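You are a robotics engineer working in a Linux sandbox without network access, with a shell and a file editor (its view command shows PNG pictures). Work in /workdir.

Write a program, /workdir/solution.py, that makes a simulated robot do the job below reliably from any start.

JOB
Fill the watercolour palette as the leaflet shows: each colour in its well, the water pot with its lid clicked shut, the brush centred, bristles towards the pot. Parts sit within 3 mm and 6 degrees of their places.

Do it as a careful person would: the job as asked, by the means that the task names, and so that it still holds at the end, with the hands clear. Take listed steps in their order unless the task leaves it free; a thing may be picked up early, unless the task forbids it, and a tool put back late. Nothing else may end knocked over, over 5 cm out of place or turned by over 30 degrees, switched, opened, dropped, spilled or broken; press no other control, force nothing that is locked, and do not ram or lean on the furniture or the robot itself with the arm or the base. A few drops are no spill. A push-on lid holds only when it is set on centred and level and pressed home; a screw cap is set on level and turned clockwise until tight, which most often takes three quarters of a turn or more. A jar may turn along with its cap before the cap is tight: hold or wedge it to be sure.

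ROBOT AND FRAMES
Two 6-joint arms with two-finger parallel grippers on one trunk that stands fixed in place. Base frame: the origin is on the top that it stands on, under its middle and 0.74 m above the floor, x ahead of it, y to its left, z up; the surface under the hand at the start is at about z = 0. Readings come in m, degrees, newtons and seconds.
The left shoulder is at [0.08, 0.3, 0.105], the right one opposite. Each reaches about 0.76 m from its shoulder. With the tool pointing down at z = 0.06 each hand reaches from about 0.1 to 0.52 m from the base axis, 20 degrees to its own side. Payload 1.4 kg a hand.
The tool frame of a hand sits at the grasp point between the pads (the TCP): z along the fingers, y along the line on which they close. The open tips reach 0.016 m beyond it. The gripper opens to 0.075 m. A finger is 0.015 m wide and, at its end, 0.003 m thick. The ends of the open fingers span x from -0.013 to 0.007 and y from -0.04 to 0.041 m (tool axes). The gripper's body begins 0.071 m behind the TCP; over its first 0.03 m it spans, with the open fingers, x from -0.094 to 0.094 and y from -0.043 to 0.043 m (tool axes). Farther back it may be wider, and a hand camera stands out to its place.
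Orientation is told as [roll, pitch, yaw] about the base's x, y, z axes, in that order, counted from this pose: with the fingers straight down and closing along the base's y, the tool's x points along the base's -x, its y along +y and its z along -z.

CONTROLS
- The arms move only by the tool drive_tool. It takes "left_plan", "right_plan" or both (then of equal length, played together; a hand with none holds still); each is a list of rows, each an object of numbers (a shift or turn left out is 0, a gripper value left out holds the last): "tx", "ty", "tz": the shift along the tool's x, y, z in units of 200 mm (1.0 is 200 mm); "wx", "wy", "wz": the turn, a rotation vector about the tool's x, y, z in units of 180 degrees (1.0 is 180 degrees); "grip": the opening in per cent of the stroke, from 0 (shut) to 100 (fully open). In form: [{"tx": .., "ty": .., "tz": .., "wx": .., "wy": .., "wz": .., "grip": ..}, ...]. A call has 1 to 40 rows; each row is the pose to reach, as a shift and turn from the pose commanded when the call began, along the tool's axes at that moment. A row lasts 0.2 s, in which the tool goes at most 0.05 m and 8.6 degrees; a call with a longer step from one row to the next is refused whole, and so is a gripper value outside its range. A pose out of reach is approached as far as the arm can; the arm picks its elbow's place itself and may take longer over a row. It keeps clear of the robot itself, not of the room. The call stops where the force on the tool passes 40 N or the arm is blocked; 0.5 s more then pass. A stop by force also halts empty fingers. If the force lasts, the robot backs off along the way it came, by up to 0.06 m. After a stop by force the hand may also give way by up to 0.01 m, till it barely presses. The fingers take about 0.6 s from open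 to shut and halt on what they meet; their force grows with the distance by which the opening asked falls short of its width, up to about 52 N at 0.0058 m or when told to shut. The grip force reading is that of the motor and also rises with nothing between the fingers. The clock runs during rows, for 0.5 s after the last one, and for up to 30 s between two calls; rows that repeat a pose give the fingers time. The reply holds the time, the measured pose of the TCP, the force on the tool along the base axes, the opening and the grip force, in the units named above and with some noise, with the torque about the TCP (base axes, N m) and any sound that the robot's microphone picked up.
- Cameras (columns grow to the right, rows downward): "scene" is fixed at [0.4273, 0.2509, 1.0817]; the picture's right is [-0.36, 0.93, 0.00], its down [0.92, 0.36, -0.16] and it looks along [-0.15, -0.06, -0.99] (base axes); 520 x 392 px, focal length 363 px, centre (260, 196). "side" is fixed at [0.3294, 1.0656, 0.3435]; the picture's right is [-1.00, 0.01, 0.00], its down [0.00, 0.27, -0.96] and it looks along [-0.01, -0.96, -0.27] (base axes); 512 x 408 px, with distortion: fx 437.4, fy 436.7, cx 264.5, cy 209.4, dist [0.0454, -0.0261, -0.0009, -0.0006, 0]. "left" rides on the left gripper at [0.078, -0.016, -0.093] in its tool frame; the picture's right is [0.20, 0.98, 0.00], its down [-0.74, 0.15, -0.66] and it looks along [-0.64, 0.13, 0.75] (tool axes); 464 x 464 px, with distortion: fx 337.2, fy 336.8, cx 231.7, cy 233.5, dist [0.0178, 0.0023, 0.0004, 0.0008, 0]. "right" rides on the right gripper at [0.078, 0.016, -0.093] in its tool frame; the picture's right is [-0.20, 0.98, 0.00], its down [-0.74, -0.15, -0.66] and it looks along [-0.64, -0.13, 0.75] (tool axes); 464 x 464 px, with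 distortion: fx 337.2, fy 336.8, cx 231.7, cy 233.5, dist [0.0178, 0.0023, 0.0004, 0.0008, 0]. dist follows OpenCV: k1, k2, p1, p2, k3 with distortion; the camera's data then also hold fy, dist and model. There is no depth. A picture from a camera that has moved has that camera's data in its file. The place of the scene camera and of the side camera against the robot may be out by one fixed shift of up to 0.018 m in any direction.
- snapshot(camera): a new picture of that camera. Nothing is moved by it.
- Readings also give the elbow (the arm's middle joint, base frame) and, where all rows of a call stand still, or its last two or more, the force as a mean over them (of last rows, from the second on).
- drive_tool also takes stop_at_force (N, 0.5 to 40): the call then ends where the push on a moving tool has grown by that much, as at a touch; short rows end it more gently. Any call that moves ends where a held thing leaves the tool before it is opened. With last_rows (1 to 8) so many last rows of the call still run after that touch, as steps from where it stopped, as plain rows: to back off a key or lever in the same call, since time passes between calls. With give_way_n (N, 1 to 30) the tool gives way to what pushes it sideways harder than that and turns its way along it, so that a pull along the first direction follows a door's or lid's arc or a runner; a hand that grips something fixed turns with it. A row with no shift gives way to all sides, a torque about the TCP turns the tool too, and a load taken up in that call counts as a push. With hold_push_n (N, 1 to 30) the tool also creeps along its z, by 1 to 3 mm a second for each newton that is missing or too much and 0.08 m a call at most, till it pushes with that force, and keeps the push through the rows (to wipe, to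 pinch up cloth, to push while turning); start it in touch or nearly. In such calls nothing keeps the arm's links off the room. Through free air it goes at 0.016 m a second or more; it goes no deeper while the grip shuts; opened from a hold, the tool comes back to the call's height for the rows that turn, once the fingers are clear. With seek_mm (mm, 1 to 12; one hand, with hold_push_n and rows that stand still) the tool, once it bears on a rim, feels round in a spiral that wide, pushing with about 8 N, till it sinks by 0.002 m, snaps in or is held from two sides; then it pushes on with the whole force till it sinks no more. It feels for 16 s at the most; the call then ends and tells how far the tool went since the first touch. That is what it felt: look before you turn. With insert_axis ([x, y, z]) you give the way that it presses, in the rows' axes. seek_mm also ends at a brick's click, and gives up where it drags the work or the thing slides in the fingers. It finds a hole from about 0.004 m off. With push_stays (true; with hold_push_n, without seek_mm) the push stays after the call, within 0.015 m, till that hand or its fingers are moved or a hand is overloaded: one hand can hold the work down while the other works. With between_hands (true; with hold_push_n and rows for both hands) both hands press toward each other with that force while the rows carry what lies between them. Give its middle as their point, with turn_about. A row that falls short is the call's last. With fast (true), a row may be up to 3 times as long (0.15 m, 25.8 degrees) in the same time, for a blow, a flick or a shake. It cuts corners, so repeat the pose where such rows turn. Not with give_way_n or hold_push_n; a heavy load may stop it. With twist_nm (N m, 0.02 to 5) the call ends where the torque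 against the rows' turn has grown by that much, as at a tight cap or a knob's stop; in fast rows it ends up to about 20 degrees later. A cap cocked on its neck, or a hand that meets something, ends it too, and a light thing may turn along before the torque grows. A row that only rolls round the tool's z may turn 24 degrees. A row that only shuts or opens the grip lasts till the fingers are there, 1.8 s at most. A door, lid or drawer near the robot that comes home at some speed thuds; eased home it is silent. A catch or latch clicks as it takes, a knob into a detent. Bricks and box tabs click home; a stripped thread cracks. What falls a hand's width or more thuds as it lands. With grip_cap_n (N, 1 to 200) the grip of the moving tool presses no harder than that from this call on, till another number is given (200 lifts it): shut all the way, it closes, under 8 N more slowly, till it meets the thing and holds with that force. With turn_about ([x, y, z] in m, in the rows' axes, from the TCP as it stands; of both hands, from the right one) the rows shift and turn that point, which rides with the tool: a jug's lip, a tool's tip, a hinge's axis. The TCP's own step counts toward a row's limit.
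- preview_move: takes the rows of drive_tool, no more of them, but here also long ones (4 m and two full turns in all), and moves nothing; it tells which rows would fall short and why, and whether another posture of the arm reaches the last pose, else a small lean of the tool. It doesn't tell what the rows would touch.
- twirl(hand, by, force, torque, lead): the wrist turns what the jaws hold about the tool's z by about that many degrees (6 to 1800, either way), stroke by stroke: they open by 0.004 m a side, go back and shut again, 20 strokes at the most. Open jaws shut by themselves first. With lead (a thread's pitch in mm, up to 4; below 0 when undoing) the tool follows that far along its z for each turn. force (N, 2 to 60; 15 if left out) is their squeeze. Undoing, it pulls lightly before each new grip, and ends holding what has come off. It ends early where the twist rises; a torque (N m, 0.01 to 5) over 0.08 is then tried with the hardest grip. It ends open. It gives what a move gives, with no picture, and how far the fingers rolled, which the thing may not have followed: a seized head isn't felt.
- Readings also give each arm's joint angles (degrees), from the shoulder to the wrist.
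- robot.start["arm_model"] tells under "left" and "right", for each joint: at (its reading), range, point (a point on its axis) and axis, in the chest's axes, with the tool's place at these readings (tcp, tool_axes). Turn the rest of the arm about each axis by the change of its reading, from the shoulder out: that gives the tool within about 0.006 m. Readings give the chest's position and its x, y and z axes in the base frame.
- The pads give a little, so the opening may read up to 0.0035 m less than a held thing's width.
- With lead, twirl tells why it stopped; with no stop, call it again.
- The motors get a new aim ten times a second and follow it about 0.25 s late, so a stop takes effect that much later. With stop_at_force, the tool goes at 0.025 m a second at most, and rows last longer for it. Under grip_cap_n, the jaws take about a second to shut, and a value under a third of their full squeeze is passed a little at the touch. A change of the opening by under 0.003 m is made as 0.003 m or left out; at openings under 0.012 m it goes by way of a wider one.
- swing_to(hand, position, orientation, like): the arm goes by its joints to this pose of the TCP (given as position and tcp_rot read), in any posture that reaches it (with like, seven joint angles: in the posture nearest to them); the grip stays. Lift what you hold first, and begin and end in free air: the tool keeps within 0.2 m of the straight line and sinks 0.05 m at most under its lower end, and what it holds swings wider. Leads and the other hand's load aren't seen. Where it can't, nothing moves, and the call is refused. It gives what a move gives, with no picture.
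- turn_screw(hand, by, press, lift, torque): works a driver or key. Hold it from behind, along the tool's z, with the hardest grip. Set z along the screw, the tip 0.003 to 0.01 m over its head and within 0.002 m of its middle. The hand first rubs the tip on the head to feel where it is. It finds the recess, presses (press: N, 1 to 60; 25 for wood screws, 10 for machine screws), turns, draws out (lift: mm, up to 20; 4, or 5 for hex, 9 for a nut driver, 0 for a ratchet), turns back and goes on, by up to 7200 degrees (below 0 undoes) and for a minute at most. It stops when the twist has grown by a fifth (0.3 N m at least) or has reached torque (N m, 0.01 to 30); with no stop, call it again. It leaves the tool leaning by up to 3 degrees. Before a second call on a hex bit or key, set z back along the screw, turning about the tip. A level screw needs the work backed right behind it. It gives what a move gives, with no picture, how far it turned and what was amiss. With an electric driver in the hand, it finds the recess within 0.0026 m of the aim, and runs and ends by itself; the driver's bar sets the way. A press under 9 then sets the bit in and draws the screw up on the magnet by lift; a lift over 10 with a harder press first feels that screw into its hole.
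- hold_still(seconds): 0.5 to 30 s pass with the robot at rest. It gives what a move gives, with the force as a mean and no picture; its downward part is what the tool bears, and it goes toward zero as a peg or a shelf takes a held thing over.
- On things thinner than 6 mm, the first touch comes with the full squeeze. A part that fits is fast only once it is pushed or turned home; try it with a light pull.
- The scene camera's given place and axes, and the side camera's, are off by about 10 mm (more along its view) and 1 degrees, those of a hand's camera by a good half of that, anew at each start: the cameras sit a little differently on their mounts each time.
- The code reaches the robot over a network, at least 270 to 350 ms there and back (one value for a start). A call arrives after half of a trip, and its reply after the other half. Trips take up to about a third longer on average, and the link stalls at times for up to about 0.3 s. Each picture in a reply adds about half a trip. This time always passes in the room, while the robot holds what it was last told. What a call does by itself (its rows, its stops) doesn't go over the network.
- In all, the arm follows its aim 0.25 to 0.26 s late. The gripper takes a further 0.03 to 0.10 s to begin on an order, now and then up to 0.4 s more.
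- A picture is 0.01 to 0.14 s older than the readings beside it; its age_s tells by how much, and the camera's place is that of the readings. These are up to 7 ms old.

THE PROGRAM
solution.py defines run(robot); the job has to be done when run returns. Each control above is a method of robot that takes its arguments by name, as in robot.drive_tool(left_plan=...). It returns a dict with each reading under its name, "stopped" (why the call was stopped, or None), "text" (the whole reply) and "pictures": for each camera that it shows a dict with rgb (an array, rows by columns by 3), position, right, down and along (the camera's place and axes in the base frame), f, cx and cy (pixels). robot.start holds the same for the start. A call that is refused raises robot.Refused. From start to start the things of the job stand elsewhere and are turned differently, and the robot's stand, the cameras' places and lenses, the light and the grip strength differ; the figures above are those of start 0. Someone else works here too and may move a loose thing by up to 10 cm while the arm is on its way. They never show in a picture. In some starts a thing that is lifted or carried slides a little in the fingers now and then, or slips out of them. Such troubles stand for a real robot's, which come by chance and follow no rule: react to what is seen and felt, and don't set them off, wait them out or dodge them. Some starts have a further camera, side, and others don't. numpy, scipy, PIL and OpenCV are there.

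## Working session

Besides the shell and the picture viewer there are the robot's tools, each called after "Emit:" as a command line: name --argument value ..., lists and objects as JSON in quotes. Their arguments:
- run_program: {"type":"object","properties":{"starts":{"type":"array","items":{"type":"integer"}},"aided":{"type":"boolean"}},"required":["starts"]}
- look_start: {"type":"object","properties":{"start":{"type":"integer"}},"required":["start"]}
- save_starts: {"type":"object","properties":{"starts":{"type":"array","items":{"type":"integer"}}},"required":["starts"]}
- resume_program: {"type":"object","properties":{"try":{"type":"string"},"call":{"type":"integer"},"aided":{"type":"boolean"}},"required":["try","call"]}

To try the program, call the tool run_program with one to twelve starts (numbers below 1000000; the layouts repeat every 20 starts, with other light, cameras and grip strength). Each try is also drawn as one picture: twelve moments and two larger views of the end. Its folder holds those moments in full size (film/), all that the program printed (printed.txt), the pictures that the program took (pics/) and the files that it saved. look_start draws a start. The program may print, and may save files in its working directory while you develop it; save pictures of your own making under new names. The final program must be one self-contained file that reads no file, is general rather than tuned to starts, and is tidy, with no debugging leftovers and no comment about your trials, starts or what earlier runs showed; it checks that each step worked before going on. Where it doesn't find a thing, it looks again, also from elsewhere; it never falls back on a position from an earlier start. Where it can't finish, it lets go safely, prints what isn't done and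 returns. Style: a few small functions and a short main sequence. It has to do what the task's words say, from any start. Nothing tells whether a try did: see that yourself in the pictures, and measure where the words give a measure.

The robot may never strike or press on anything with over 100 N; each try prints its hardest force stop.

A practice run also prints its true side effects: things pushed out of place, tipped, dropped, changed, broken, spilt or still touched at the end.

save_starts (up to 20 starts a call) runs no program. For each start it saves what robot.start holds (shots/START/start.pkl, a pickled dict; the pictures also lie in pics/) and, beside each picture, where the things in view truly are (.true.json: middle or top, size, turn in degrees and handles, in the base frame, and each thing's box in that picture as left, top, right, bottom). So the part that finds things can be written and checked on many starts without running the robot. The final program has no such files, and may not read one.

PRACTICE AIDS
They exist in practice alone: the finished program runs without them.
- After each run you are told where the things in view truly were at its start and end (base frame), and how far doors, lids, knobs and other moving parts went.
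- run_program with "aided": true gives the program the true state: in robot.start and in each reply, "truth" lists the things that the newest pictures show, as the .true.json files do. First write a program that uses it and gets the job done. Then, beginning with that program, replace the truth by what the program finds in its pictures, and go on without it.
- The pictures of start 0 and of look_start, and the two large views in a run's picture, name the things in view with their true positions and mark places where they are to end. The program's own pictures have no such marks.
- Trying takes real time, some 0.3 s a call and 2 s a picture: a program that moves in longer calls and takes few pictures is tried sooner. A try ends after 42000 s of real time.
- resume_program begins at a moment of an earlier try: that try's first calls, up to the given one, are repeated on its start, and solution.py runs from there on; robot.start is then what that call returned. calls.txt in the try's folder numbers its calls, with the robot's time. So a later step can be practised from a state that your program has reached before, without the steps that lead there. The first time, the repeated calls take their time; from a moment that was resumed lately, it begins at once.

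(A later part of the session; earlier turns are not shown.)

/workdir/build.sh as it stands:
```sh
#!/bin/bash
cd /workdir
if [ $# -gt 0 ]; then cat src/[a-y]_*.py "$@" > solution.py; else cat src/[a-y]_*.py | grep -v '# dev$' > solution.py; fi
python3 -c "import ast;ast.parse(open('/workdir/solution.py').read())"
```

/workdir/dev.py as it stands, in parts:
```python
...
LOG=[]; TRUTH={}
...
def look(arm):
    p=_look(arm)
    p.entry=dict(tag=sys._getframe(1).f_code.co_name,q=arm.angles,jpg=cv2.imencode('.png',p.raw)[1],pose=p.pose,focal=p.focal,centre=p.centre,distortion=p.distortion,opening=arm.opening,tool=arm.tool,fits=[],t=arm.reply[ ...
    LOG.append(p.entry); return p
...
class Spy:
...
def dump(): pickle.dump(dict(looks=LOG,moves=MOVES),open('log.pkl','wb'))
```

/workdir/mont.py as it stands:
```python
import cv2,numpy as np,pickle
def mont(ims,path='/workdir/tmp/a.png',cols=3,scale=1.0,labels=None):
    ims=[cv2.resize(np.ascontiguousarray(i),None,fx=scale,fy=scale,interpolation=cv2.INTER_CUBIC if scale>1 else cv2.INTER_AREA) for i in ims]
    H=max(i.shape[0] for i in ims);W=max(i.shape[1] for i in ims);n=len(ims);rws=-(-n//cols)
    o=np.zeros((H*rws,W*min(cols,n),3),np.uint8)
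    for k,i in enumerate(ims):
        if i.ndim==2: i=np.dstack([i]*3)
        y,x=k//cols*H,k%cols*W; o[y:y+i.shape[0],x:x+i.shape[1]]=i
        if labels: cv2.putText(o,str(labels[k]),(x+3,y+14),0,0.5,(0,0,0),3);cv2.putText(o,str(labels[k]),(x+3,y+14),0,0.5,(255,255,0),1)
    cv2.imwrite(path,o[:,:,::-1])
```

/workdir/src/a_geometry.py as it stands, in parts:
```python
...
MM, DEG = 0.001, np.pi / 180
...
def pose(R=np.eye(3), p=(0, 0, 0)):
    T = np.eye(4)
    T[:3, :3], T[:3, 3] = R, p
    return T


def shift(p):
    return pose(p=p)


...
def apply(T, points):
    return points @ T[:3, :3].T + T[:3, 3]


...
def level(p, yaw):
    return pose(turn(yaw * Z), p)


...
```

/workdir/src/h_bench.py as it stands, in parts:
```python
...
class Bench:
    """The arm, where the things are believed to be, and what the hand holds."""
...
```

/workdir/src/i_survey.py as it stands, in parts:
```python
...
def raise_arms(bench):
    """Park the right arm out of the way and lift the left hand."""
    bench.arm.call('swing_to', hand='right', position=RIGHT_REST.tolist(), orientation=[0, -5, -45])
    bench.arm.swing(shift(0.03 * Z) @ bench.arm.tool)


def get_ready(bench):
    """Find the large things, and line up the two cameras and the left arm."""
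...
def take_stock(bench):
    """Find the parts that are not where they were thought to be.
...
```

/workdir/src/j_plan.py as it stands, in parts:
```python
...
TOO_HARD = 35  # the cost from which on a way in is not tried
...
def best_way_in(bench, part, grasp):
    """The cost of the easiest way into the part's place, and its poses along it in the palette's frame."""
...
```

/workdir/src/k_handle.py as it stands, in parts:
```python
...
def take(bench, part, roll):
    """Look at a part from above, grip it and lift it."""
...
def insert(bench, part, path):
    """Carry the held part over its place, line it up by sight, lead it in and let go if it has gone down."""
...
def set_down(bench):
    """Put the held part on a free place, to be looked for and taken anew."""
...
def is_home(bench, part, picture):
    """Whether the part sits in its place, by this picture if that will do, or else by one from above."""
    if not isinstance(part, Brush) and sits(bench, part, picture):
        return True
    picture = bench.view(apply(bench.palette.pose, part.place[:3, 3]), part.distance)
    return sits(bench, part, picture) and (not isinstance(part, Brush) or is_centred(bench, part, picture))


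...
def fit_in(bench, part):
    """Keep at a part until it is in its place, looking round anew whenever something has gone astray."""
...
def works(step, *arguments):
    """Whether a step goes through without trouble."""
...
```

```bash
cd /workdir; cat src/j_plan.py src/k_handle.py; echo -----; cat dev.py; echo ----; cat x8.py; echo ----; cat x14.py
```

```text
# ---------------------------------------------------------------- planning grasps
# A grasp is the part's pose in the tool's frame. Costs are in rough points of risk.

TIP = np.array([0.5, 0, 16]) * MM
DETOUR = 25  # the cost of setting a part down and taking it anew
TOO_HARD = 35  # the cost from which on a way in is not tried
ASKEW = [(0, 0)] + [pair for degrees in (10, -10, 20, -20) for pair in ((degrees, 0), (0, degrees))]


def backed(T, distance):
    """A pose of the tool drawn back between upward and its own axis."""
    return shift(distance * unit(Z - T[:3, 2])) @ T


def cheapest(plans, costs):
    """The least total cost and its plan. A plan's costs come one by one, and only while they can still matter."""
    queue = [(0, index, plan, costs(plan)) for index, plan in enumerate(plans)]
    while queue and queue[0][0] < np.inf:
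        total, index, plan, pending = queue[0]
        cost = next(pending, None)
        if cost is None:
            return total, plan
        heapq.heapreplace(queue, (total + cost, index, plan, pending))
    return np.inf, None


def strain(arm, poses, opening, solids):
    """A cost for poses of the tool that are near the joints' limits or near the solids."""
    if not all(arm.reaches(T) for T in poses):
        return np.inf
    gap = min(clearances(arm, T, opening, solids).min() for T in poses)
    _, _, elbow, _, _, roll = np.abs([arm.joints(T) for T in poses]).max(0) / DEG
    return np.inf if gap < -2 * MM else max(5 - gap / MM, 0) ** 2 / 2 + (roll / 80) ** 2 + max(elbow - 130, 0) / 3


def cramp(arm, poses):
    """A cost for poses of the tool where the robot might halt it for being too near to its own body."""
    last = poses[-1]
    if arm.joints(last)[2] < ELBOW_FOLD - 3 * DEG and norm(last[:2, 3]) > 0.22:
        return 0
    if not arm.allows(poses):
        return np.inf
    return 0 if arm.allows(poses + [shift(-8 * MM * Z - 6 * MM * outward(last[:3, 3])) @ last]) else 15


def best_way_in(bench, part, grasp):
    """The cost of the easiest way into the part's place, and its poses along it in the palette's frame."""
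    solids, opening = bench.solids(part), part.extent(grasp[1, :3]) + 7 * MM
    steepness = unit(apply(inv(grasp), bench.arm.mount[:3, 3]))[2]

    def costs(path):
        first, last = (bench.palette.pose @ T @ inv(grasp) for T in (path[0], path[-1]))
        failed = sum(norm(T[:3, 3] - path[0][:3, 3]) < MM for T in bench.ways_tried)
        pivoting = max(0.1 - abs(first[2, 1]), 0)
        yield 10 * (1 + first[2, 2]) + 3 * failed + 60 * pivoting + 60 * max(0.55 - steepness, 0)
        poses = [backed(first, 0.025), first, backed(last, 6 * MM)]
        yield strain(bench.arm, poses, opening, solids)
        yield cramp(bench.arm, poses)

    return cheapest(part.paths if steepness > STEEP else [], costs)


def free_places(bench):
    """The roomiest places on the board within easy reach."""
    places = apply(bench.board.pose, grid(np.arange(-280, 281, 20), np.arange(-100, 101, 20), [0]) * MM)
    room = np.min([solid.distance(places + 8 * MM * Z) for solid in bench.solids(bench.board, bench.held)[1:]], 0)
    return places[np.argsort(0.2 * np.abs(norm(places - ARM_BASE, axis=1) - 0.35) - np.minimum(room, 0.07))[:30:6]]


def best_way_down(bench, part, grasp):
    """The cost of setting the part down so that it lies more as it should, and its pose there."""
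    solids, others = bench.solids(part), bench.solids(part, bench.board)[1:]
    goal, places, plans = bench.palette.pose @ part.place, free_places(bench), []
    for lean in range(-40, 41, 10):
        R, *near = (DOWN @ turn((lean + more) * DEG * Y) @ grasp[:3, :3] for more in (0, -12, 12))
        drop = part.extent(R[2]) / 2
        cost = DETOUR + abs(lean) / 5 + 12 * max(part.lands(other[2]) for other in near) + 300 * drop
        plans += [(cost, T @ pose(R, drop * Z)) for place in places for T in headings(place, 20)]

    def costs(plan):
        cost, T = plan
        failed = sum(norm(T[:3, 3] - p) < 0.03 for p in bench.places_tried)
        yield cost + 5 * failed + 5 * min(apart(T, goal @ twin) for twin in part.twins[:2])
        points, poses = apply(T, part.outside), [backed(T @ inv(grasp), back) for back in (0.035, 0)]
        on_board = np.abs(apply(inv(bench.board.pose), points)[:, :2] / [0.315, 0.13]).max() < 1
        yield 0 if on_board and min(solid.distance(points).min() for solid in others) > 0.015 else np.inf
        yield strain(bench.arm, poses, part.extent(grasp[1, :3]) + 8 * MM, solids)
        yield cramp(bench.arm, poses)

    cost, plan = cheapest(plans, costs)
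    return cost, plan and plan[1]


def grasp_for(part, hold, lean, yaw=0, tilt=0, shy=0):
    """The grasp of fingers that lean about one of a part's holds; they may stand askew, and shy of their full bite."""
    up, (handle, across) = part.up(), part.holds()[hold]
    R = turn(np.radians([tilt, 0, yaw])) @ turn(lean * DEG * Y)
    lowest = ((FINGER[:3] * [MM, 0, MM] - TIP) @ R[2]).max() - abs(R[2, 1]) * part.extent(across) / 4
    down = part.bite - lowest + (5 - 5 * np.cos(lean * DEG) - shy) * MM
    tip = pose(np.c_[np.cross(up, across), across, -up] @ R, handle + (part.extent(up) / 2 - down) * up)
    return shift(TIP) @ inv(tip)


def choose_grasp(bench, part):
    """The best way to take a part where it lies: the grasp to aim at, the one that it gives, and the opening."""
    solids, holds = bench.solids(part), part.holds()

    @functools.cache
    def onward(way, hold, lean):
        return way(bench, part, grasp_for(part, hold, lean))[0]

    def shape(hold, lean, askew, shy, spare):
        aim = grasp_for(part, hold, lean, *askew, shy)
        return aim, grasp_for(part, hold, lean), min(part.extent(aim[1, :3]) + spare * MM, STROKE)

    def costs(plan):
        hold, lean, (yaw, tilt), shy, spare = plan
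        aside, width = norm(holds[hold][0] - part.handles[0]), part.extent(holds[hold][1])
        shallow = shy + abs(tilt) * DEG * width / MM / 4
        yield abs(lean) / 5 + yaw ** 2 / 50 + abs(tilt) / 2.5 + 0.8 * shallow ** 2 + 60 / spare - 3 + aside / MM / 5
        way_in = onward(best_way_in, hold, lean)
        yield min(way_in, DETOUR)
        aim, _, opening = shape(*plan)
        *_, last = poses = [backed(part.pose @ inv(aim), back) for back in (0.03, 0.01, 0)]
        yield 4 * np.sum([(apart(last, T) < 25 * DEG, norm(apply(last - T, TIP)) < 8 * MM) for T in bench.grasps_tried])
        yield max(strain(bench.arm, poses, opening, solids), strain(bench.arm, [last], width, solids))
        if way_in > DETOUR:
            yield (way_in if way_in < TOO_HARD else onward(best_way_down, hold, lean)) - DETOUR
        yield cramp(bench.arm, poses)

    cost, plan = cheapest(itertools.product(range(len(holds)), range(-70, 71, 5), ASKEW, (0, 3), (20, 14, 9)), costs)
    print('take', part.name, round(cost, 1), plan)  # dev
    if cost == np.inf:
        raise Trouble(f'there is no way to take the {part.name}')
    return shape(*plan)


# ---------------------------------------------------------------- handling the parts

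GRIP_FORCE = 15  # N
PATIENCE = 12000  # s, after which nothing new is begun


def as_planned(planned, goal):
    """A pose that has been corrected by sight, as long as it is near the one that was found to be clear."""
    if norm(between(planned, goal) / np.repeat([15 * MM, 10 * DEG], 3)) > 1:
        raise Trouble('things lie otherwise than they seemed')
    return goal


def check_rest(bench, pan, pictures):
    """Of the ways in which a pan that may have tumbled can lie, go by the one that suits the pictures best."""
    tub, poses = Thing('tub'), [pan.pose]
    tub.outline = tub_outline
    for picture, tilt in itertools.product(pictures, ((0, 0), (90, 0), (0, 90))):
        picture.blockers = bench.solids(pan, bench.board)[len(FIXTURES):]
        foot = ground(bench, picture.eye, pan.pose[:3, 3])
        guesses = [pose(R, foot + Z * pan.extent(R[2]) / 2) for R in lying(15, 180, tilt)]
        poses.append(picture.search(tub, guesses, 0.015, (10, 10, 1, 1, 1, 10), tries=3)[0])

    def cost(T):
        fits = [(picture, *picture.fit(tub, T, (2, 2, 1, 1, 1, 2))) for picture in pictures]
        looks = np.mean([pan.mismatch(picture, fitted) - 15 * score for picture, fitted, score in fits])
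        return looks + overturn(T, pan.released) + bench.footing(pan, T, [p for p in bench.parts if p is not pan])

    pan.pose = min((T @ flip for T in poses for flip in pan.flips), key=cost)


def check_face(pan, pictures):
    """Tell by groove and colour whether close pictures show a pan's paint or its underside, if they show it well."""
    facing, signs = unit(apply(inv(pan.pose), pictures[-1].eye))[2], []
    for picture in pictures:
        T, score = picture.fit(pan, pan.pose @ pan.flips[int(facing < 0)], (2, 2, 2, 3, 3, 3))
        coloured = pan.mismatch(picture, T @ pan.flips[1]) - pan.mismatch(picture, T)
        if score > 0.43:
            signs.append(max(coloured, pan.groove_depth(picture, T) if score > 0.55 else 0))
    print('groove', round(facing, 2), np.round(signs, 1))  # dev
    painted, resting = max(signs, default=0) > 3, pan.pose[2, :3] @ pan.up() > np.cos(10 * DEG)
    if signs and abs(facing) > STEEP and (painted or resting):
        pan.doubtful = not painted
        if painted != (facing > 0):
            pan.released = pan.pose = pan.pose @ pan.flips[1]
            raise Trouble(f'the {pan.name} lies the other way round')


def close_in(bench, part, aim, opening):
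    """Bring the open fingers round a part, by sight as far as it shows well."""
    arm, planned, pictures = bench.arm, part.pose @ inv(aim), []
    bench.grasps_tried.append(planned)
    bench.travel(backed(planned, 0.03), opening)
    bench.check_loose(part, arm.look())
    for distance in (0.008, 0, 0):
        goal = as_planned(planned, part.pose @ inv(aim))
        arm.settle(backed(goal if arm.reaches(goal, 0) else pose(planned[:3, :3], goal[:3, 3]), distance))
        pictures.append(arm.look())
        bench.follows(part, pictures[-1])
        if norm(between(arm.tool, part.pose @ inv(aim))[:3]) < 1.6 * MM:
            break
    if part.doubtful and steep(part, pictures[-1].eye):
        check_face(part, pictures)


def take(bench, part, roll):
    """Look at a part from above, grip it and lift it."""
    arm, tumbled = bench.arm, isinstance(part, Pan) and part.released is not None
    rolls = [0 if roll else 70] * tumbled + [roll]
    part.sought.append(part.pose[:3, 3])
    pictures = [bench.view(part.pose[:3, 3], part.distance, each, opening=55 * MM) for each in rolls]
    if tumbled:
        check_rest(bench, part, pictures)
    bench.check_loose(part, pictures[-1])
    if isinstance(part, Brush) and part.is_reversed(pictures[-1]):
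        part.pose = part.pose @ part.reverse
        raise Trouble('the brush lies the other way round')
    aim, grasp, opening = choose_grasp(bench, part)
    close_in(bench, part, aim, opening)
    arm.grip(0, GRIP_FORCE)
    seen = inv(arm.tool) @ part.pose
    squared = turn(np.cross(seen[:3, :3] @ grasp[1, :3], Y)) @ seen[:3, :3]
    bench.held, bench.grasp = part, pose(squared, seen[:3, 3] - Y * apply(seen, part.handles[0])[1])
    bench.misses, arm.heard = 0, ''
    if not bench.feel_grip():
        arm.grip(opening)
    arm.glide([backed(arm.tool, 0.02)], 8 * MM)
    bench.check_held(part, arm.look())


def let_go(bench):
    arm = bench.arm
    arm.grip(arm.opening + 8 * MM)
    part = bench.release()
    arm.glide([backed(arm.tool, 0.012), backed(arm.tool, 0.03)], 6 * MM)
    return part


def insert(bench, part, path):
    """Carry the held part over its place, line it up by sight, lead it in and let go if it has gone down."""
    arm = bench.arm

    def tool_at(T):
        return bench.palette.pose @ T @ inv(bench.grasp)

    planned = tool_at(path[0])
    bench.travel(backed(planned, 0.015))
    for _ in range(4):
        picture = arm.look()
        bench.check_held(part, picture)
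        bench.check_palette(picture)
        if norm(between(bench.palette.pose @ path[0], part.pose)[:3] * [1, 1, 0.6]) < 1.3 * MM:
            break
        arm.settle(as_planned(planned, tool_at(path[0])))
    bench.ways_tried.append(path[0])
    bench.misses += 1
    arm.glide([tool_at(T) for T in path[1:]], 1.5 * MM)
    height = (arm.tool @ bench.grasp - bench.palette.pose @ part.place)[2, 3]
    print('   height', round(height / MM, 1))  # dev
    if height > part.depth:
        arm.glide([tool_at(path[0])], 3 * MM)
        raise Trouble(f'the {part.name} did not go in')
    let_go(bench)


def set_down(bench):
    """Put the held part on a free place, to be looked for and taken anew."""
    _, T = best_way_down(bench, bench.held, bench.grasp)
    if T is None:
        raise Trouble(f'there is no place to set the {bench.held.name} down')
    bench.places_tried.append(T[:3, 3])
    bench.travel(backed(T @ inv(bench.grasp), 0.02))
    bench.arm.glide([shift(height * MM * Z) @ T @ inv(bench.grasp) for height in (8, -1)], 3 * MM)
    let_go(bench).lose()
    bench.unsure = True


def empty_hand(bench):
    """Set down whatever is still held, on the spot if there is no better place."""
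    if bench.feel_grip() and not works(set_down, bench) and bench.feel_grip():
        tool = bench.arm.tool
        works(bench.arm.glide, [shift(-apply(tool @ bench.grasp, bench.held.hulls[0])[:, 2].min() * Z) @ tool], 3 * MM)
        let_go(bench).lose()


def sits(bench, part, picture):
    """Whether a picture shows the part in its place."""
    picture.blockers, part.pose = [], bench.palette.pose @ part.place
    if not steep(part, picture.eye) or picture.shows(apply(part.pose, part.hulls[0] / 2)).mean() < 0.7:
        return False
    bench.check_palette(picture)
    home = part.pose = bench.palette.pose @ part.place
    if not bench.sees(part, picture, (2, 2, 1.5, 4, 4, 3)):
        return False
    off = inv(home) @ part.pose
    print('home?', part.name, (between(home, part.pose) / np.repeat([MM, DEG], 3)).round(1))  # dev
    aligned = part.axis @ off[:3, :3] @ part.axis > np.cos(5 * DEG)
    return aligned and norm(off[:2, 3]) < 3 * MM and abs(off[2, 3]) < 3 * MM


def is_centred(bench, brush, picture):
    """Whether the brush, which can slide in its clips, lies in their middle; it is put there more exactly than kept."""
    home = bench.palette.pose @ brush.place
    start = home @ shift(between(home, brush.pose)[0] * X)
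    T, _ = picture.fit(brush, start, (4, 0.5, 0.3, 0.3, 0.3, 0.5), home[:3, :3])
    print('home? centred', between(home, T)[0] / MM)  # dev
    return abs(between(home, T)[0]) < (2.4 if brush.done else 1.6) * MM and not brush.is_reversed(picture)


def is_home(bench, part, picture):
    """Whether the part sits in its place, by this picture if that will do, or else by one from above."""
    if not isinstance(part, Brush) and sits(bench, part, picture):
        return True
    picture = bench.view(apply(bench.palette.pose, part.place[:3, 3]), part.distance)
    return sits(bench, part, picture) and (not isinstance(part, Brush) or is_centred(bench, part, picture))


def press_home(bench, lid):
    """Press on the middle of the lid with the shut fingers, ever harder, until it is heard to snap."""
    arm, top, solids = bench.arm, apply(lid.pose, 6 * MM * Z), bench.solids(lid)

    def costs(T):
        yield abs(np.arccos(-T[2, 2]) / DEG - 8) / 5
        yield strain(arm, [backed(T, 0.03), T], 0, solids)

    stances = [stance(top, lean, roll) for lean, roll in grid((1, 8, 16, 24), range(-90, 91, 30))]
    _, T = cheapest([pose(R, top) @ shift(-TIP) for R in stances], costs)
    if T is None:
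        raise Trouble('the lid cannot be reached')
    bench.travel(backed(T, 0.03), 0)
    bench.check_loose(lid, arm.look())
    T = shift(apply(lid.pose, 6 * MM * Z) - top) @ T
    arm.settle(backed(T, 4 * MM))
    for force in range(8, 45, 5):
        pressing = works(arm.lean_on, T, TIP, force)
        lid.done = 'snap' in arm.heard
        print('press', force, arm.reply['left_ft_force'], arm.heard)  # dev
        if lid.done or not pressing or arm.reply['left_ft_force'][2] > 31:
            break
    arm.lean_on(T, TIP, 0)
    arm.glide([backed(T, 0.03)], 6 * MM)


def next_to_take(bench, part):
    """A stray part that lies on the part's place, else the part itself."""
    place = apply(bench.palette.pose @ part.place, wire(part.hulls[0], 6 * MM))
    strays = [other for other in bench.parts if other is not part and not other.done]
    in_the_way = (other for other in strays for solid in other.solids() if solid.distance(place).min() < 2 * MM)
    return next(in_the_way, part)


def attempt(bench, part, roll):
    """Take a part and put it in its place, or down where it is easier to take."""
    if not bench.held:
        take(bench, next_to_take(bench, part), roll)
    cost, path = best_way_in(bench, part, bench.grasp)
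    print('way in', round(cost, 1))  # dev
    if bench.held is not part or part.doubtful or cost + 15 * bench.misses > TOO_HARD:
        return set_down(bench)
    insert(bench, part, path)
    if not is_home(bench, part, bench.arm.look()):
        raise Trouble(f'the {part.name} does not sit in its place')
    part.done = not isinstance(part, Lid)
    for _ in range(2):
        if not part.done:
            press_home(bench, part)


def fit_in(bench, part):
    """Keep at a part until it is in its place, looking round anew whenever something has gone astray."""
    bench.grasps_tried, bench.ways_tried, bench.places_tried, searches = [], [], [], 0
    for roll in (0, 70, -70) * 4:
        if part.done or searches == 2 or bench.arm.reply['t'] > PATIENCE:
            break
        bench.feel_grip()
        if part.pose is None or bench.unsure:
            works(take_stock, bench)
        if part.pose is None:
            searches += 1
        else:
            works(attempt, bench, part, roll)
    works(empty_hand, bench)


def inspect(bench):
    """Look over the parts that were put in, and take note of any that are mixed up or no longer sit there."""
    *pans, pot, lid, brush = bench.parts
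    if bench.unsure:
        overview(bench)
    picture = bench.view(apply(bench.palette.pose, np.mean(WELLS, 0) * MM), 0.18)
    bench.check_palette(picture)
    placed = [(pan, pan.pose) for pan in pans if pan.done]
    costs = [[pan.mismatch(picture, T) - 0.5 * (pan is other) for other, T in placed] for pan, _ in placed]
    print('colours', np.diag(costs).round(1))  # dev
    for (pan, _), index in zip(placed, linear_sum_assignment(np.reshape(costs, (len(placed),) * 2))[1]):
        pan.done, pan.pose = pan is placed[index][0], placed[index][1]
    for part in pans + [pot] * (not lid.done) + [brush]:
        part.done = part.done and is_home(bench, part, picture)


# ---------------------------------------------------------------- the job

def works(step, *arguments):
    """Whether a step goes through without trouble."""
    try:
        step(*arguments)
        return True
    except Trouble as trouble:
        print(f'{step.__name__}: {trouble}')
        return False


def fill(bench, parts, rounds):
    """Put parts in their places in their order, and go over them again until all are seen to sit there."""
    *_, pot, lid, _ = bench.parts
    for _ in range(rounds):
        for part in parts:
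            if not part.done and (part is not lid or pot.done):
                fit_in(bench, part)
        if works(inspect, bench) and all(part.done for part in parts):
            break


def run(robot):
    bench = Bench(robot)
    if works(raise_arms, bench) and any(works(get_ready, bench) for _ in range(3)):
        fill(bench, bench.parts[:len(PAINTS)], 2)
        fill(bench, bench.parts, 3)
        works(bench.travel, ASIDE[1])
    missing = [part.name for part in bench.parts if not part.done]
    print(f'Not done: {", ".join(missing)}' if missing else 'The palette is filled.')
-----


# ================= development only
import pickle, time
LOG=[]; TRUTH={}
def mmdeg(v): return (v*np.repeat([1000,57.296],3)).round(1)
np.set_printoptions(precision=1,suppress=True,linewidth=170)
_look=Arm.look
def look(arm):
    p=_look(arm)
    p.entry=dict(tag=sys._getframe(1).f_code.co_name,q=arm.angles,jpg=cv2.imencode('.png',p.raw)[1],pose=p.pose,focal=p.focal,centre=p.centre,distortion=p.distortion,opening=arm.opening,tool=arm.tool,fits=[],t=arm.reply['t'],truth=dict(TRUTH))
    LOG.append(p.entry); return p
Arm.look=look
import sys
_init=Picture.__init__
def init(self,data): _init(self,data); self.raw=data['rgb']
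Picture.__init__=init
_spot=Bench.spot
def spot(bench,thing,picture,*a,**k):
    before=thing.pose; T,sc=_spot(bench,thing,picture,*a,**k)
    if hasattr(picture,'entry'):
        rows,at,n=picture.trace(thing.outline,T); picture.entry['fits'].append(dict(name=thing.name,T=T,score=sc,px=at[picture.shows(apply(T,rows[:,:3]))],before=before))
    if VERBOSE: print(f'   #{len(LOG)-1} {sys._getframe(1).f_code.co_name} {thing.name} {sc:.2f}',mmdeg(between(before,T)) if before is not None else '', 'in palette' if hasattr(thing,"place") and norm(between(bench.palette.pose@thing.place,T)[:3])<0.03 else '',(between(bench.palette.pose@thing.place,T)[:3]*1000) if hasattr(thing,"place") and norm(between(bench.palette.pose@thing.place,T)[:3])<0.03 else '')
    return T,sc
Bench.spot=spot
VERBOSE=True
class Spy:
    def __init__(s,robot): s._r=robot; s.start=robot.start; s.Refused=robot.Refused; s.note(robot.start)
    def note(s,r):
        for t in r.get('truth') or []: TRUTH[t['name']]=t
    def __getattr__(s,name):
        f=getattr(s._r,name)
        def g(**k):
            r=f(**k); s.note(r)
            if r.get('stopped'): print('   STOPPED',name,r['stopped'])
            if r.get('heard'): print('   SOUND',r['heard'],r['t'])
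            if 'out of reach' in r['text']: print('   SHORT',[l for l in r['text'].split('\n') if 'out of reach' in l][0][:200])
            return r
        return g
def true_name(n): return {'water pot':'steel water pot','lid':'teal pot lid','brush':'wash brush'}.get(n,n.replace(' pan',' watercolour pan'))
def true_error(part):
    p,t=TRUTH['beech palette'],TRUTH[true_name(part.name)]
    P=level(np.r_[p['centre'][:2],0.029],p['yaw']*DEG)@part.place
    return (apply(inv(P),np.array(t['centre']))*1000).round(1),t['tilt'],(t['yaw']-p['yaw']+90)%180-90
MOVES=[]
_play=Arm.play
def play(arm,postures,*a,**k):
    q0=arm.angles; a0=arm.chain.inverse(arm.aim); tag=sys._getframe(1).f_code.co_name
    try: return _play(arm,postures,*a,**k)
    finally: MOVES.append(dict(tag=tag,q0=q0,a0=a0,postures=np.array(postures),q1=arm.angles,f=arm.reply['left_ft_force'],look=len(LOG),t=arm.reply['t'],opening=arm.opening))
Arm.play=play
def dump(): pickle.dump(dict(looks=LOG,moves=MOVES),open('log.pkl','wb'))
----
import builtins, traceback
LINES=[]
def print(*a):
    s=' '.join(str(x) for x in a); LINES.append(s)
_run,_fit_in=run,fit_in
BENCH=[]
def fit_in(bench, part):
    BENCH[:]=[bench]
    _fit_in(bench, part)
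    try: e=true_error(part)
    except KeyError: e=''
    print('==', part.name, part.done, 't', bench.arm.reply['t'], 'cpu', round(time.process_time()), e)
def run(robot):
    try: _run(Spy(robot))
    except Exception: print(traceback.format_exc())
    finally:
        dump(); open('log.txt','w').write('\n'.join(LINES)+'\n')
        builtins.print('\n'.join([l for l in LINES if not l.startswith(('   ','==','take','way in','home?','press','calib','palette','board','leaflet','offsets','stock','colours'))][-6:])[:700])
----
# practice only: let pans fall from a height, then let the program find them and put them in
import builtins, traceback
LINES=[]
def print(*a):
    s=' '.join(str(x) for x in a); LINES.append(s)
def drop(bench,part,rng):
    take(bench,part,0)
    for _ in range(30):
        p=apply(bench.board.pose,np.r_[rng.uniform(-0.22,0.22),rng.uniform(-0.09,0.09),rng.uniform(0.05,0.09)])
        T=pose(stance(p,rng.uniform(-25,45),rng.uniform(-90,90)),p)
        if bench.arm.reaches(T) and bench.arm.joints(T)[2]<ELBOW_FOLD and strain(bench.arm,[T],0.05,bench.solids(part))<3 and works(bench.travel,T): break
    bench.arm.grip(0.06); bench.feel_grip()
def run(robot):
    try:
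        bench=Bench(Spy(robot)); raise_arms(bench); get_ready(bench); take_stock(bench)
        rng=np.random.default_rng(int(robot.start['left_position'][1]*1e5))
        for index in [4,0,2,1,int(rng.choice([3,5,6])),int(rng.choice([7,8,9]))]:
            part=bench.parts[index]; bench.grasps_tried=[]
            if part.pose is None: works(take_stock,bench)
            if part.pose is None: continue
            if works(drop,bench,part,rng):
                overview(bench); t=TRUTH.get(true_name(part.name),{}); print('--- dropped',part.name,'tilt',t.get('tilt'),'off',np.round(1000*(np.array(t['centre'])-part.released[:3,3])),'t',bench.arm.reply['t'],'look',len(LOG))
            fit_in(bench,part); works(bench.view,apply(bench.palette.pose,part.place[:3,3]),0.17)
            print('== done',part.done,bench.arm.reply['t'],true_error(part))
    except Exception: print(traceback.format_exc())
    finally:
        dump(); open('log.txt','w').write('\n'.join(LINES)+'\n')
        builtins.print('\n'.join([l[:110] for l in LINES if l.startswith(('---','==','Trace','  File'))])[:1300])
```

```bash
cd /workdir; ls runs | tail -30; ls runs/033_start120 | head; cat fends2.py fwhites.py chk.py; diff <(cat old/src_033/[a-y]_*.py) <(cat src/[a-y]_*.py)
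```

```text
029_start110
029_start111
029_start112
029_start113
029_start114
029_start119
031_start106
031_start110
031_start28
031_start5
031_start61
031_start62
031_start89
031_start97
032_start106
032_start110
032_start5
032_start61
033_start108
033_start115
033_start116
033_start118
033_start120
033_start121
033_start123
033_start125
033_start126
033_start130
033_start132
033_start137
calls.txt
film
film.png
pics
printed.txt
solution.py
"""best view of the filled palette among the last hand-camera pictures, enlarged"""
import sys,glob,cv2,numpy as np
from mont import mont
T=[];lab=[]
for d in sorted(glob.glob(f'/workdir/runs/{sys.argv[1]}_start*'),key=lambda d:int(d.split('start')[1])):
    fs=sorted(glob.glob(d+'/pics/*_left.png'),key=lambda f:int(f.split('/')[-1].split('_')[0]))[-30:]
    def score(f):
        im=cv2.imread(f); h=cv2.cvtColor(im,cv2.COLOR_BGR2HSV); s=h[...,1]>70
        return min(((abs(h[...,0].astype(int)-c)<7)&s).sum() for c in (68,115,135,161))
    if len(sys.argv)>2 and d.split('start')[1] not in sys.argv[2:]: continue
    for f in sorted(fs,key=score)[::-1][:3 if len(sys.argv)>2 else 1]:
        T.append(cv2.imread(f)[...,::-1]); lab.append(d.split('start')[1]+' '+f.split('/')[-1][:3])
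mont(T,cols=3,labels=lab,scale=1)
"""enlarged white pan in the last hand-camera pictures (placed by the yellow and orange pans beside it)"""
import sys,glob,cv2,numpy as np
from mont import mont
T=[];lab=[]
for d in sorted(glob.glob(f'/workdir/runs/{sys.argv[1]}_start*'),key=lambda d:int(d.split('start')[1])):
    fs=sorted(glob.glob(d+'/pics/*_left.png'),key=lambda f:int(f.split('/')[-1].split('_')[0]))[-8:]
    best=None
    for f in fs:
        im=cv2.imread(f); h=cv2.cvtColor(im,cv2.COLOR_BGR2HSV)
        def blob(c,w,smin):
            m=((abs(h[...,0].astype(int)-c)<w)&(h[...,1]>smin)&(h[...,2]>60)).astype(np.uint8)
            n,l,st,ce=cv2.connectedComponentsWithStats(m)
            if n<2: return None,0
            k=1+np.argmax(st[1:,4]); return ce[k],st[k,4]
        p,a=blob(137,9,70)
        if p is None: continue
        m=((h[...,1]<40)&(h[...,2]>200)).astype(np.uint8); m=cv2.morphologyEx(m,cv2.MORPH_OPEN,np.ones((13,13),np.uint8))
        n,l,st,ce=cv2.connectedComponentsWithStats(m)
        for k in range(1,n):
            dist=np.linalg.norm(ce[k]-p)
            if 300<st[k,4]<7000 and dist<3*np.sqrt(a) and (best is None or st[k,4]>best[0]): best=(st[k,4],f,ce[k])
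    if best is None: print('none',d); continue
    im=cv2.copyMakeBorder(cv2.imread(best[1]),60,60,60,60,cv2.BORDER_CONSTANT); x,y=best[2].astype(int)+60
    c=im[y-55:y+55,x-55:x+55,::-1].astype(float)
    T.append((255*(c/255)**3).astype(np.uint8)); lab.append(d.split('start')[1]+' '+best[1].split('/')[-1][:3])
mont(T,cols=4,labels=lab,scale=3)
"""stdin lines: start px py yaw | 10 pans x y | pot x y | brush x y   (mm)"""
import sys,numpy as np
W=[(-96.5+36*c,y) for y in (45,-11) for c in range(5)]+[(92.2,20),(1.4,-56)]
for l in sys.stdin:
    v=[float(x) for x in l.replace('|',' ').split()]
    if not v: continue
    s,px,py,yaw=v[:4]; P=np.array(v[4:]).reshape(-1,2)-[px,py]; a=np.radians(yaw); R=np.array([[np.cos(a),-np.sin(a)],[np.sin(a),np.cos(a)]])
    E=P@R-np.array(W)[-len(P):]; n=np.linalg.norm(E,axis=1)
    print(int(s),'pans max %.1f'%n[:-2].max() if len(P)>2 else '','pot %.1f'%n[-2],'brush',E[-1].round(1))
616c616
<     handle, bite = np.zeros(3), 9 * MM  # where it is taken, and how far down the fingers go
---
>     handles, bite = np.zeros((1, 3)), 9 * MM  # where it is taken, best first, and how far down the fingers go
638a639,642
>     def refit(self, picture, T, score):
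>         """A better pose and score for a rough fit, where its outline can mislead."""
>         return T, score
> 
675a680,682
>     def holds(self):
>         return list(itertools.product(self.handles, self.closings()))
> 
791c798,799
<     spindle, handle = X, -7 * MM * X
---
>     spindle, handles = X, np.outer((-7, -22, 8), X) * MM
>     reverse = about(-24.2 * MM * X, np.pi * Z)  # the turn that leaves its red handle where it was
805a814,823
>     def refit(self, picture, T, score):
>         for flip in (np.eye(4), self.reverse, self.reverse):
>             start, _ = picture.fit(self, T @ flip, self.doubt)
>             other, better = picture.fit(self, start @ shift(self.slip(picture, start) * X), self.doubt)
>             T, score = (other, better) if better > score else (T, score)
>         return T, score
> 
>     def is_reversed(self, picture):
>         return self.refit(picture, self.pose, 0)[0][:3, 0] @ self.pose[:3, 0] < 0
> 
1214c1232,1233
<             T, score = picture.search(probe, guesses, 0.6 * probe.extent(Y) + probe.slack, probe.doubt, tries=3)
---
>             rough = picture.search(probe, guesses, 0.6 * probe.extent(Y) + probe.slack, probe.doubt, tries=3)
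>             T, score = probe.refit(picture, *rough)
1391,1393c1410,1412
< def grasp_for(part, closing, lean, yaw=0, tilt=0, shy=0):
<     """The grasp of fingers that close one way and lean about it; they may stand askew, and shy of their full bite."""
<     up, across = part.up(), part.closings()[closing]
---
> def grasp_for(part, hold, lean, yaw=0, tilt=0, shy=0):
>     """The grasp of fingers that lean about one of a part's holds; they may stand askew, and shy of their full bite."""
>     up, (handle, across) = part.up(), part.holds()[hold]
1397c1416
<     tip = pose(np.c_[np.cross(up, across), across, -up] @ R, part.handle + (part.extent(up) / 2 - down) * up)
---
>     tip = pose(np.c_[np.cross(up, across), across, -up] @ R, handle + (part.extent(up) / 2 - down) * up)
1403c1422
<     solids, widths = bench.solids(part), [part.extent(across) / MM for across in part.closings()]
---
>     solids, holds = bench.solids(part), part.holds()
1406,1407c1425,1426
<     def onward(way, closing, lean):
<         return way(bench, part, grasp_for(part, closing, lean))[0]
---
>     def onward(way, hold, lean):
>         return way(bench, part, grasp_for(part, hold, lean))[0]
1409,1411c1428,1430
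<     def shape(closing, lean, askew, shy, spare):
<         aim = grasp_for(part, closing, lean, *askew, shy)
<         return aim, grasp_for(part, closing, lean), min(part.extent(aim[1, :3]) + spare * MM, STROKE)
---
>     def shape(hold, lean, askew, shy, spare):
>         aim = grasp_for(part, hold, lean, *askew, shy)
>         return aim, grasp_for(part, hold, lean), min(part.extent(aim[1, :3]) + spare * MM, STROKE)
1414,1417c1433,1437
<         closing, lean, (yaw, tilt), shy, spare = plan
<         shallow = shy + abs(tilt) * DEG * widths[closing] / 4
<         yield abs(lean) / 5 + yaw ** 2 / 50 + abs(tilt) / 2.5 + 0.8 * shallow ** 2 + 60 / spare - 3
<         way_in = onward(best_way_in, closing, lean)
---
>         hold, lean, (yaw, tilt), shy, spare = plan
>         aside, width = norm(holds[hold][0] - part.handles[0]), part.extent(holds[hold][1])
>         shallow = shy + abs(tilt) * DEG * width / MM / 4
>         yield abs(lean) / 5 + yaw ** 2 / 50 + abs(tilt) / 2.5 + 0.8 * shallow ** 2 + 60 / spare - 3 + aside / MM / 5
>         way_in = onward(best_way_in, hold, lean)
1420,1422c1440,1442
<         poses = [backed(part.pose @ inv(aim), back) for back in (0.03, 0.01, 0)]
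<         failed = sum(apart(poses[-1], T) < 25 * DEG for T in bench.grasps_tried)
<         yield strain(bench.arm, poses, opening, solids) + 4 * failed
---
>         *_, last = poses = [backed(part.pose @ inv(aim), back) for back in (0.03, 0.01, 0)]
>         yield 4 * np.sum([(apart(last, T) < 25 * DEG, norm(apply(last - T, TIP)) < 8 * MM) for T in bench.grasps_tried])
>         yield max(strain(bench.arm, poses, opening, solids), strain(bench.arm, [last], width, solids))
1424c1444
<             yield (way_in if way_in < TOO_HARD else onward(best_way_down, closing, lean)) - DETOUR
---
>             yield (way_in if way_in < TOO_HARD else onward(best_way_down, hold, lean)) - DETOUR
1427c1447
<     cost, plan = cheapest(itertools.product(range(len(widths)), range(-70, 71, 5), ASKEW, (0, 3), (20, 14, 9)), costs)
---
>     cost, plan = cheapest(itertools.product(range(len(holds)), range(-70, 71, 5), ASKEW, (0, 3), (20, 14, 9)), costs)
1507a1528,1530
>     if isinstance(part, Brush) and part.is_reversed(pictures[-1]):
>         part.pose = part.pose @ part.reverse
>         raise Trouble('the brush lies the other way round')
1513c1536
<     bench.held, bench.grasp = part, pose(squared, seen[:3, 3] - Y * apply(seen, part.handle)[1])
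---
>     bench.held, bench.grasp = part, pose(squared, seen[:3, 3] - Y * apply(seen, part.handles[0])[1])
1597c1620
<     return abs(between(home, T)[0]) < (2.4 if brush.done else 1.6) * MM
---
>     return abs(between(home, T)[0]) < (2.4 if brush.done else 1.6) * MM and not brush.is_reversed(picture)
```

```bash
cd /workdir; cat > x15.py <<'EOF'
# practice only: leave the brush wrongly in its clips, then let the program put it right
import builtins, traceback
LINES=[]
def print(*a):
    s=' '.join(str(x) for x in a); LINES.append(s)
def brush_error():
    p,t=TRUTH['beech palette'],TRUTH['wash brush']
    P=level(np.r_[p['centre'][:2],0.029],p['yaw']*DEG)
    return (apply(inv(P),np.array(t['centre']))*1000).round(1),t['tilt'],round((t['yaw']-p['yaw']+180)%360-180,1),np.round(np.array(p['centre'][:2])*1000,1),p['yaw']
def misplace(bench,brush,D):
    home=brush.place; brush.place=home@D; brush.__dict__.pop('paths',None)
    try:
        bench.grasps_tried, bench.ways_tried, bench.places_tried = [], [], []
        brush.done=False
        for roll in (0,70,-70,0,70):
            try:
                if brush.pose is None or bench.unsure: take_stock(bench)
                if not bench.held: take(bench,brush,roll)
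                cost,path=best_way_in(bench,brush,bench.grasp)
                if cost>TOO_HARD: set_down(bench); continue
                insert(bench,brush,path); return True
            except Trouble as t: print('misplace',t)
        return False
    finally:
        brush.place=home; brush.__dict__.pop('paths',None)
def run(robot):
    try:
        bench=Bench(Spy(robot)); raise_arms(bench); get_ready(bench); take_stock(bench)
        brush=bench.parts[-1]
        def finish(tag):
            fit_in(bench,brush); works(bench.view,apply(bench.palette.pose,brush.place[:3,3]),0.19)
            print('== done',tag,brush.done,bench.arm.reply['t'],brush_error())
        brush.pose=brush.pose@brush.reverse
        finish('believed reversed')
        for tag,D in (('reversed',brush.reverse),('plus',shift(25*MM*X)),('minus',shift(-25*MM*X))):
            ok=misplace(bench,brush,D); works(bench.view,apply(bench.palette.pose,brush.place[:3,3]),0.19)
            print('--- misplaced',tag,ok,bench.arm.reply['t'],brush_error(),'look',len(LOG))
            if ok:
                brush.released=brush.pose=bench.palette.pose@brush.place
                print('--- is_home',is_home(bench,brush,bench.arm.look()))
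            finish(tag)
    except Exception: print(traceback.format_exc())
    finally:
        dump(); open('log.txt','w').write('\n'.join(LINES)+'\n')
        builtins.print('\n'.join([l[:150] for l in LINES if l.startswith(('---','==','Trace','  File'))])[:1500])
EOF
./build.sh dev.py x15.py
```

```text
(no output)
```

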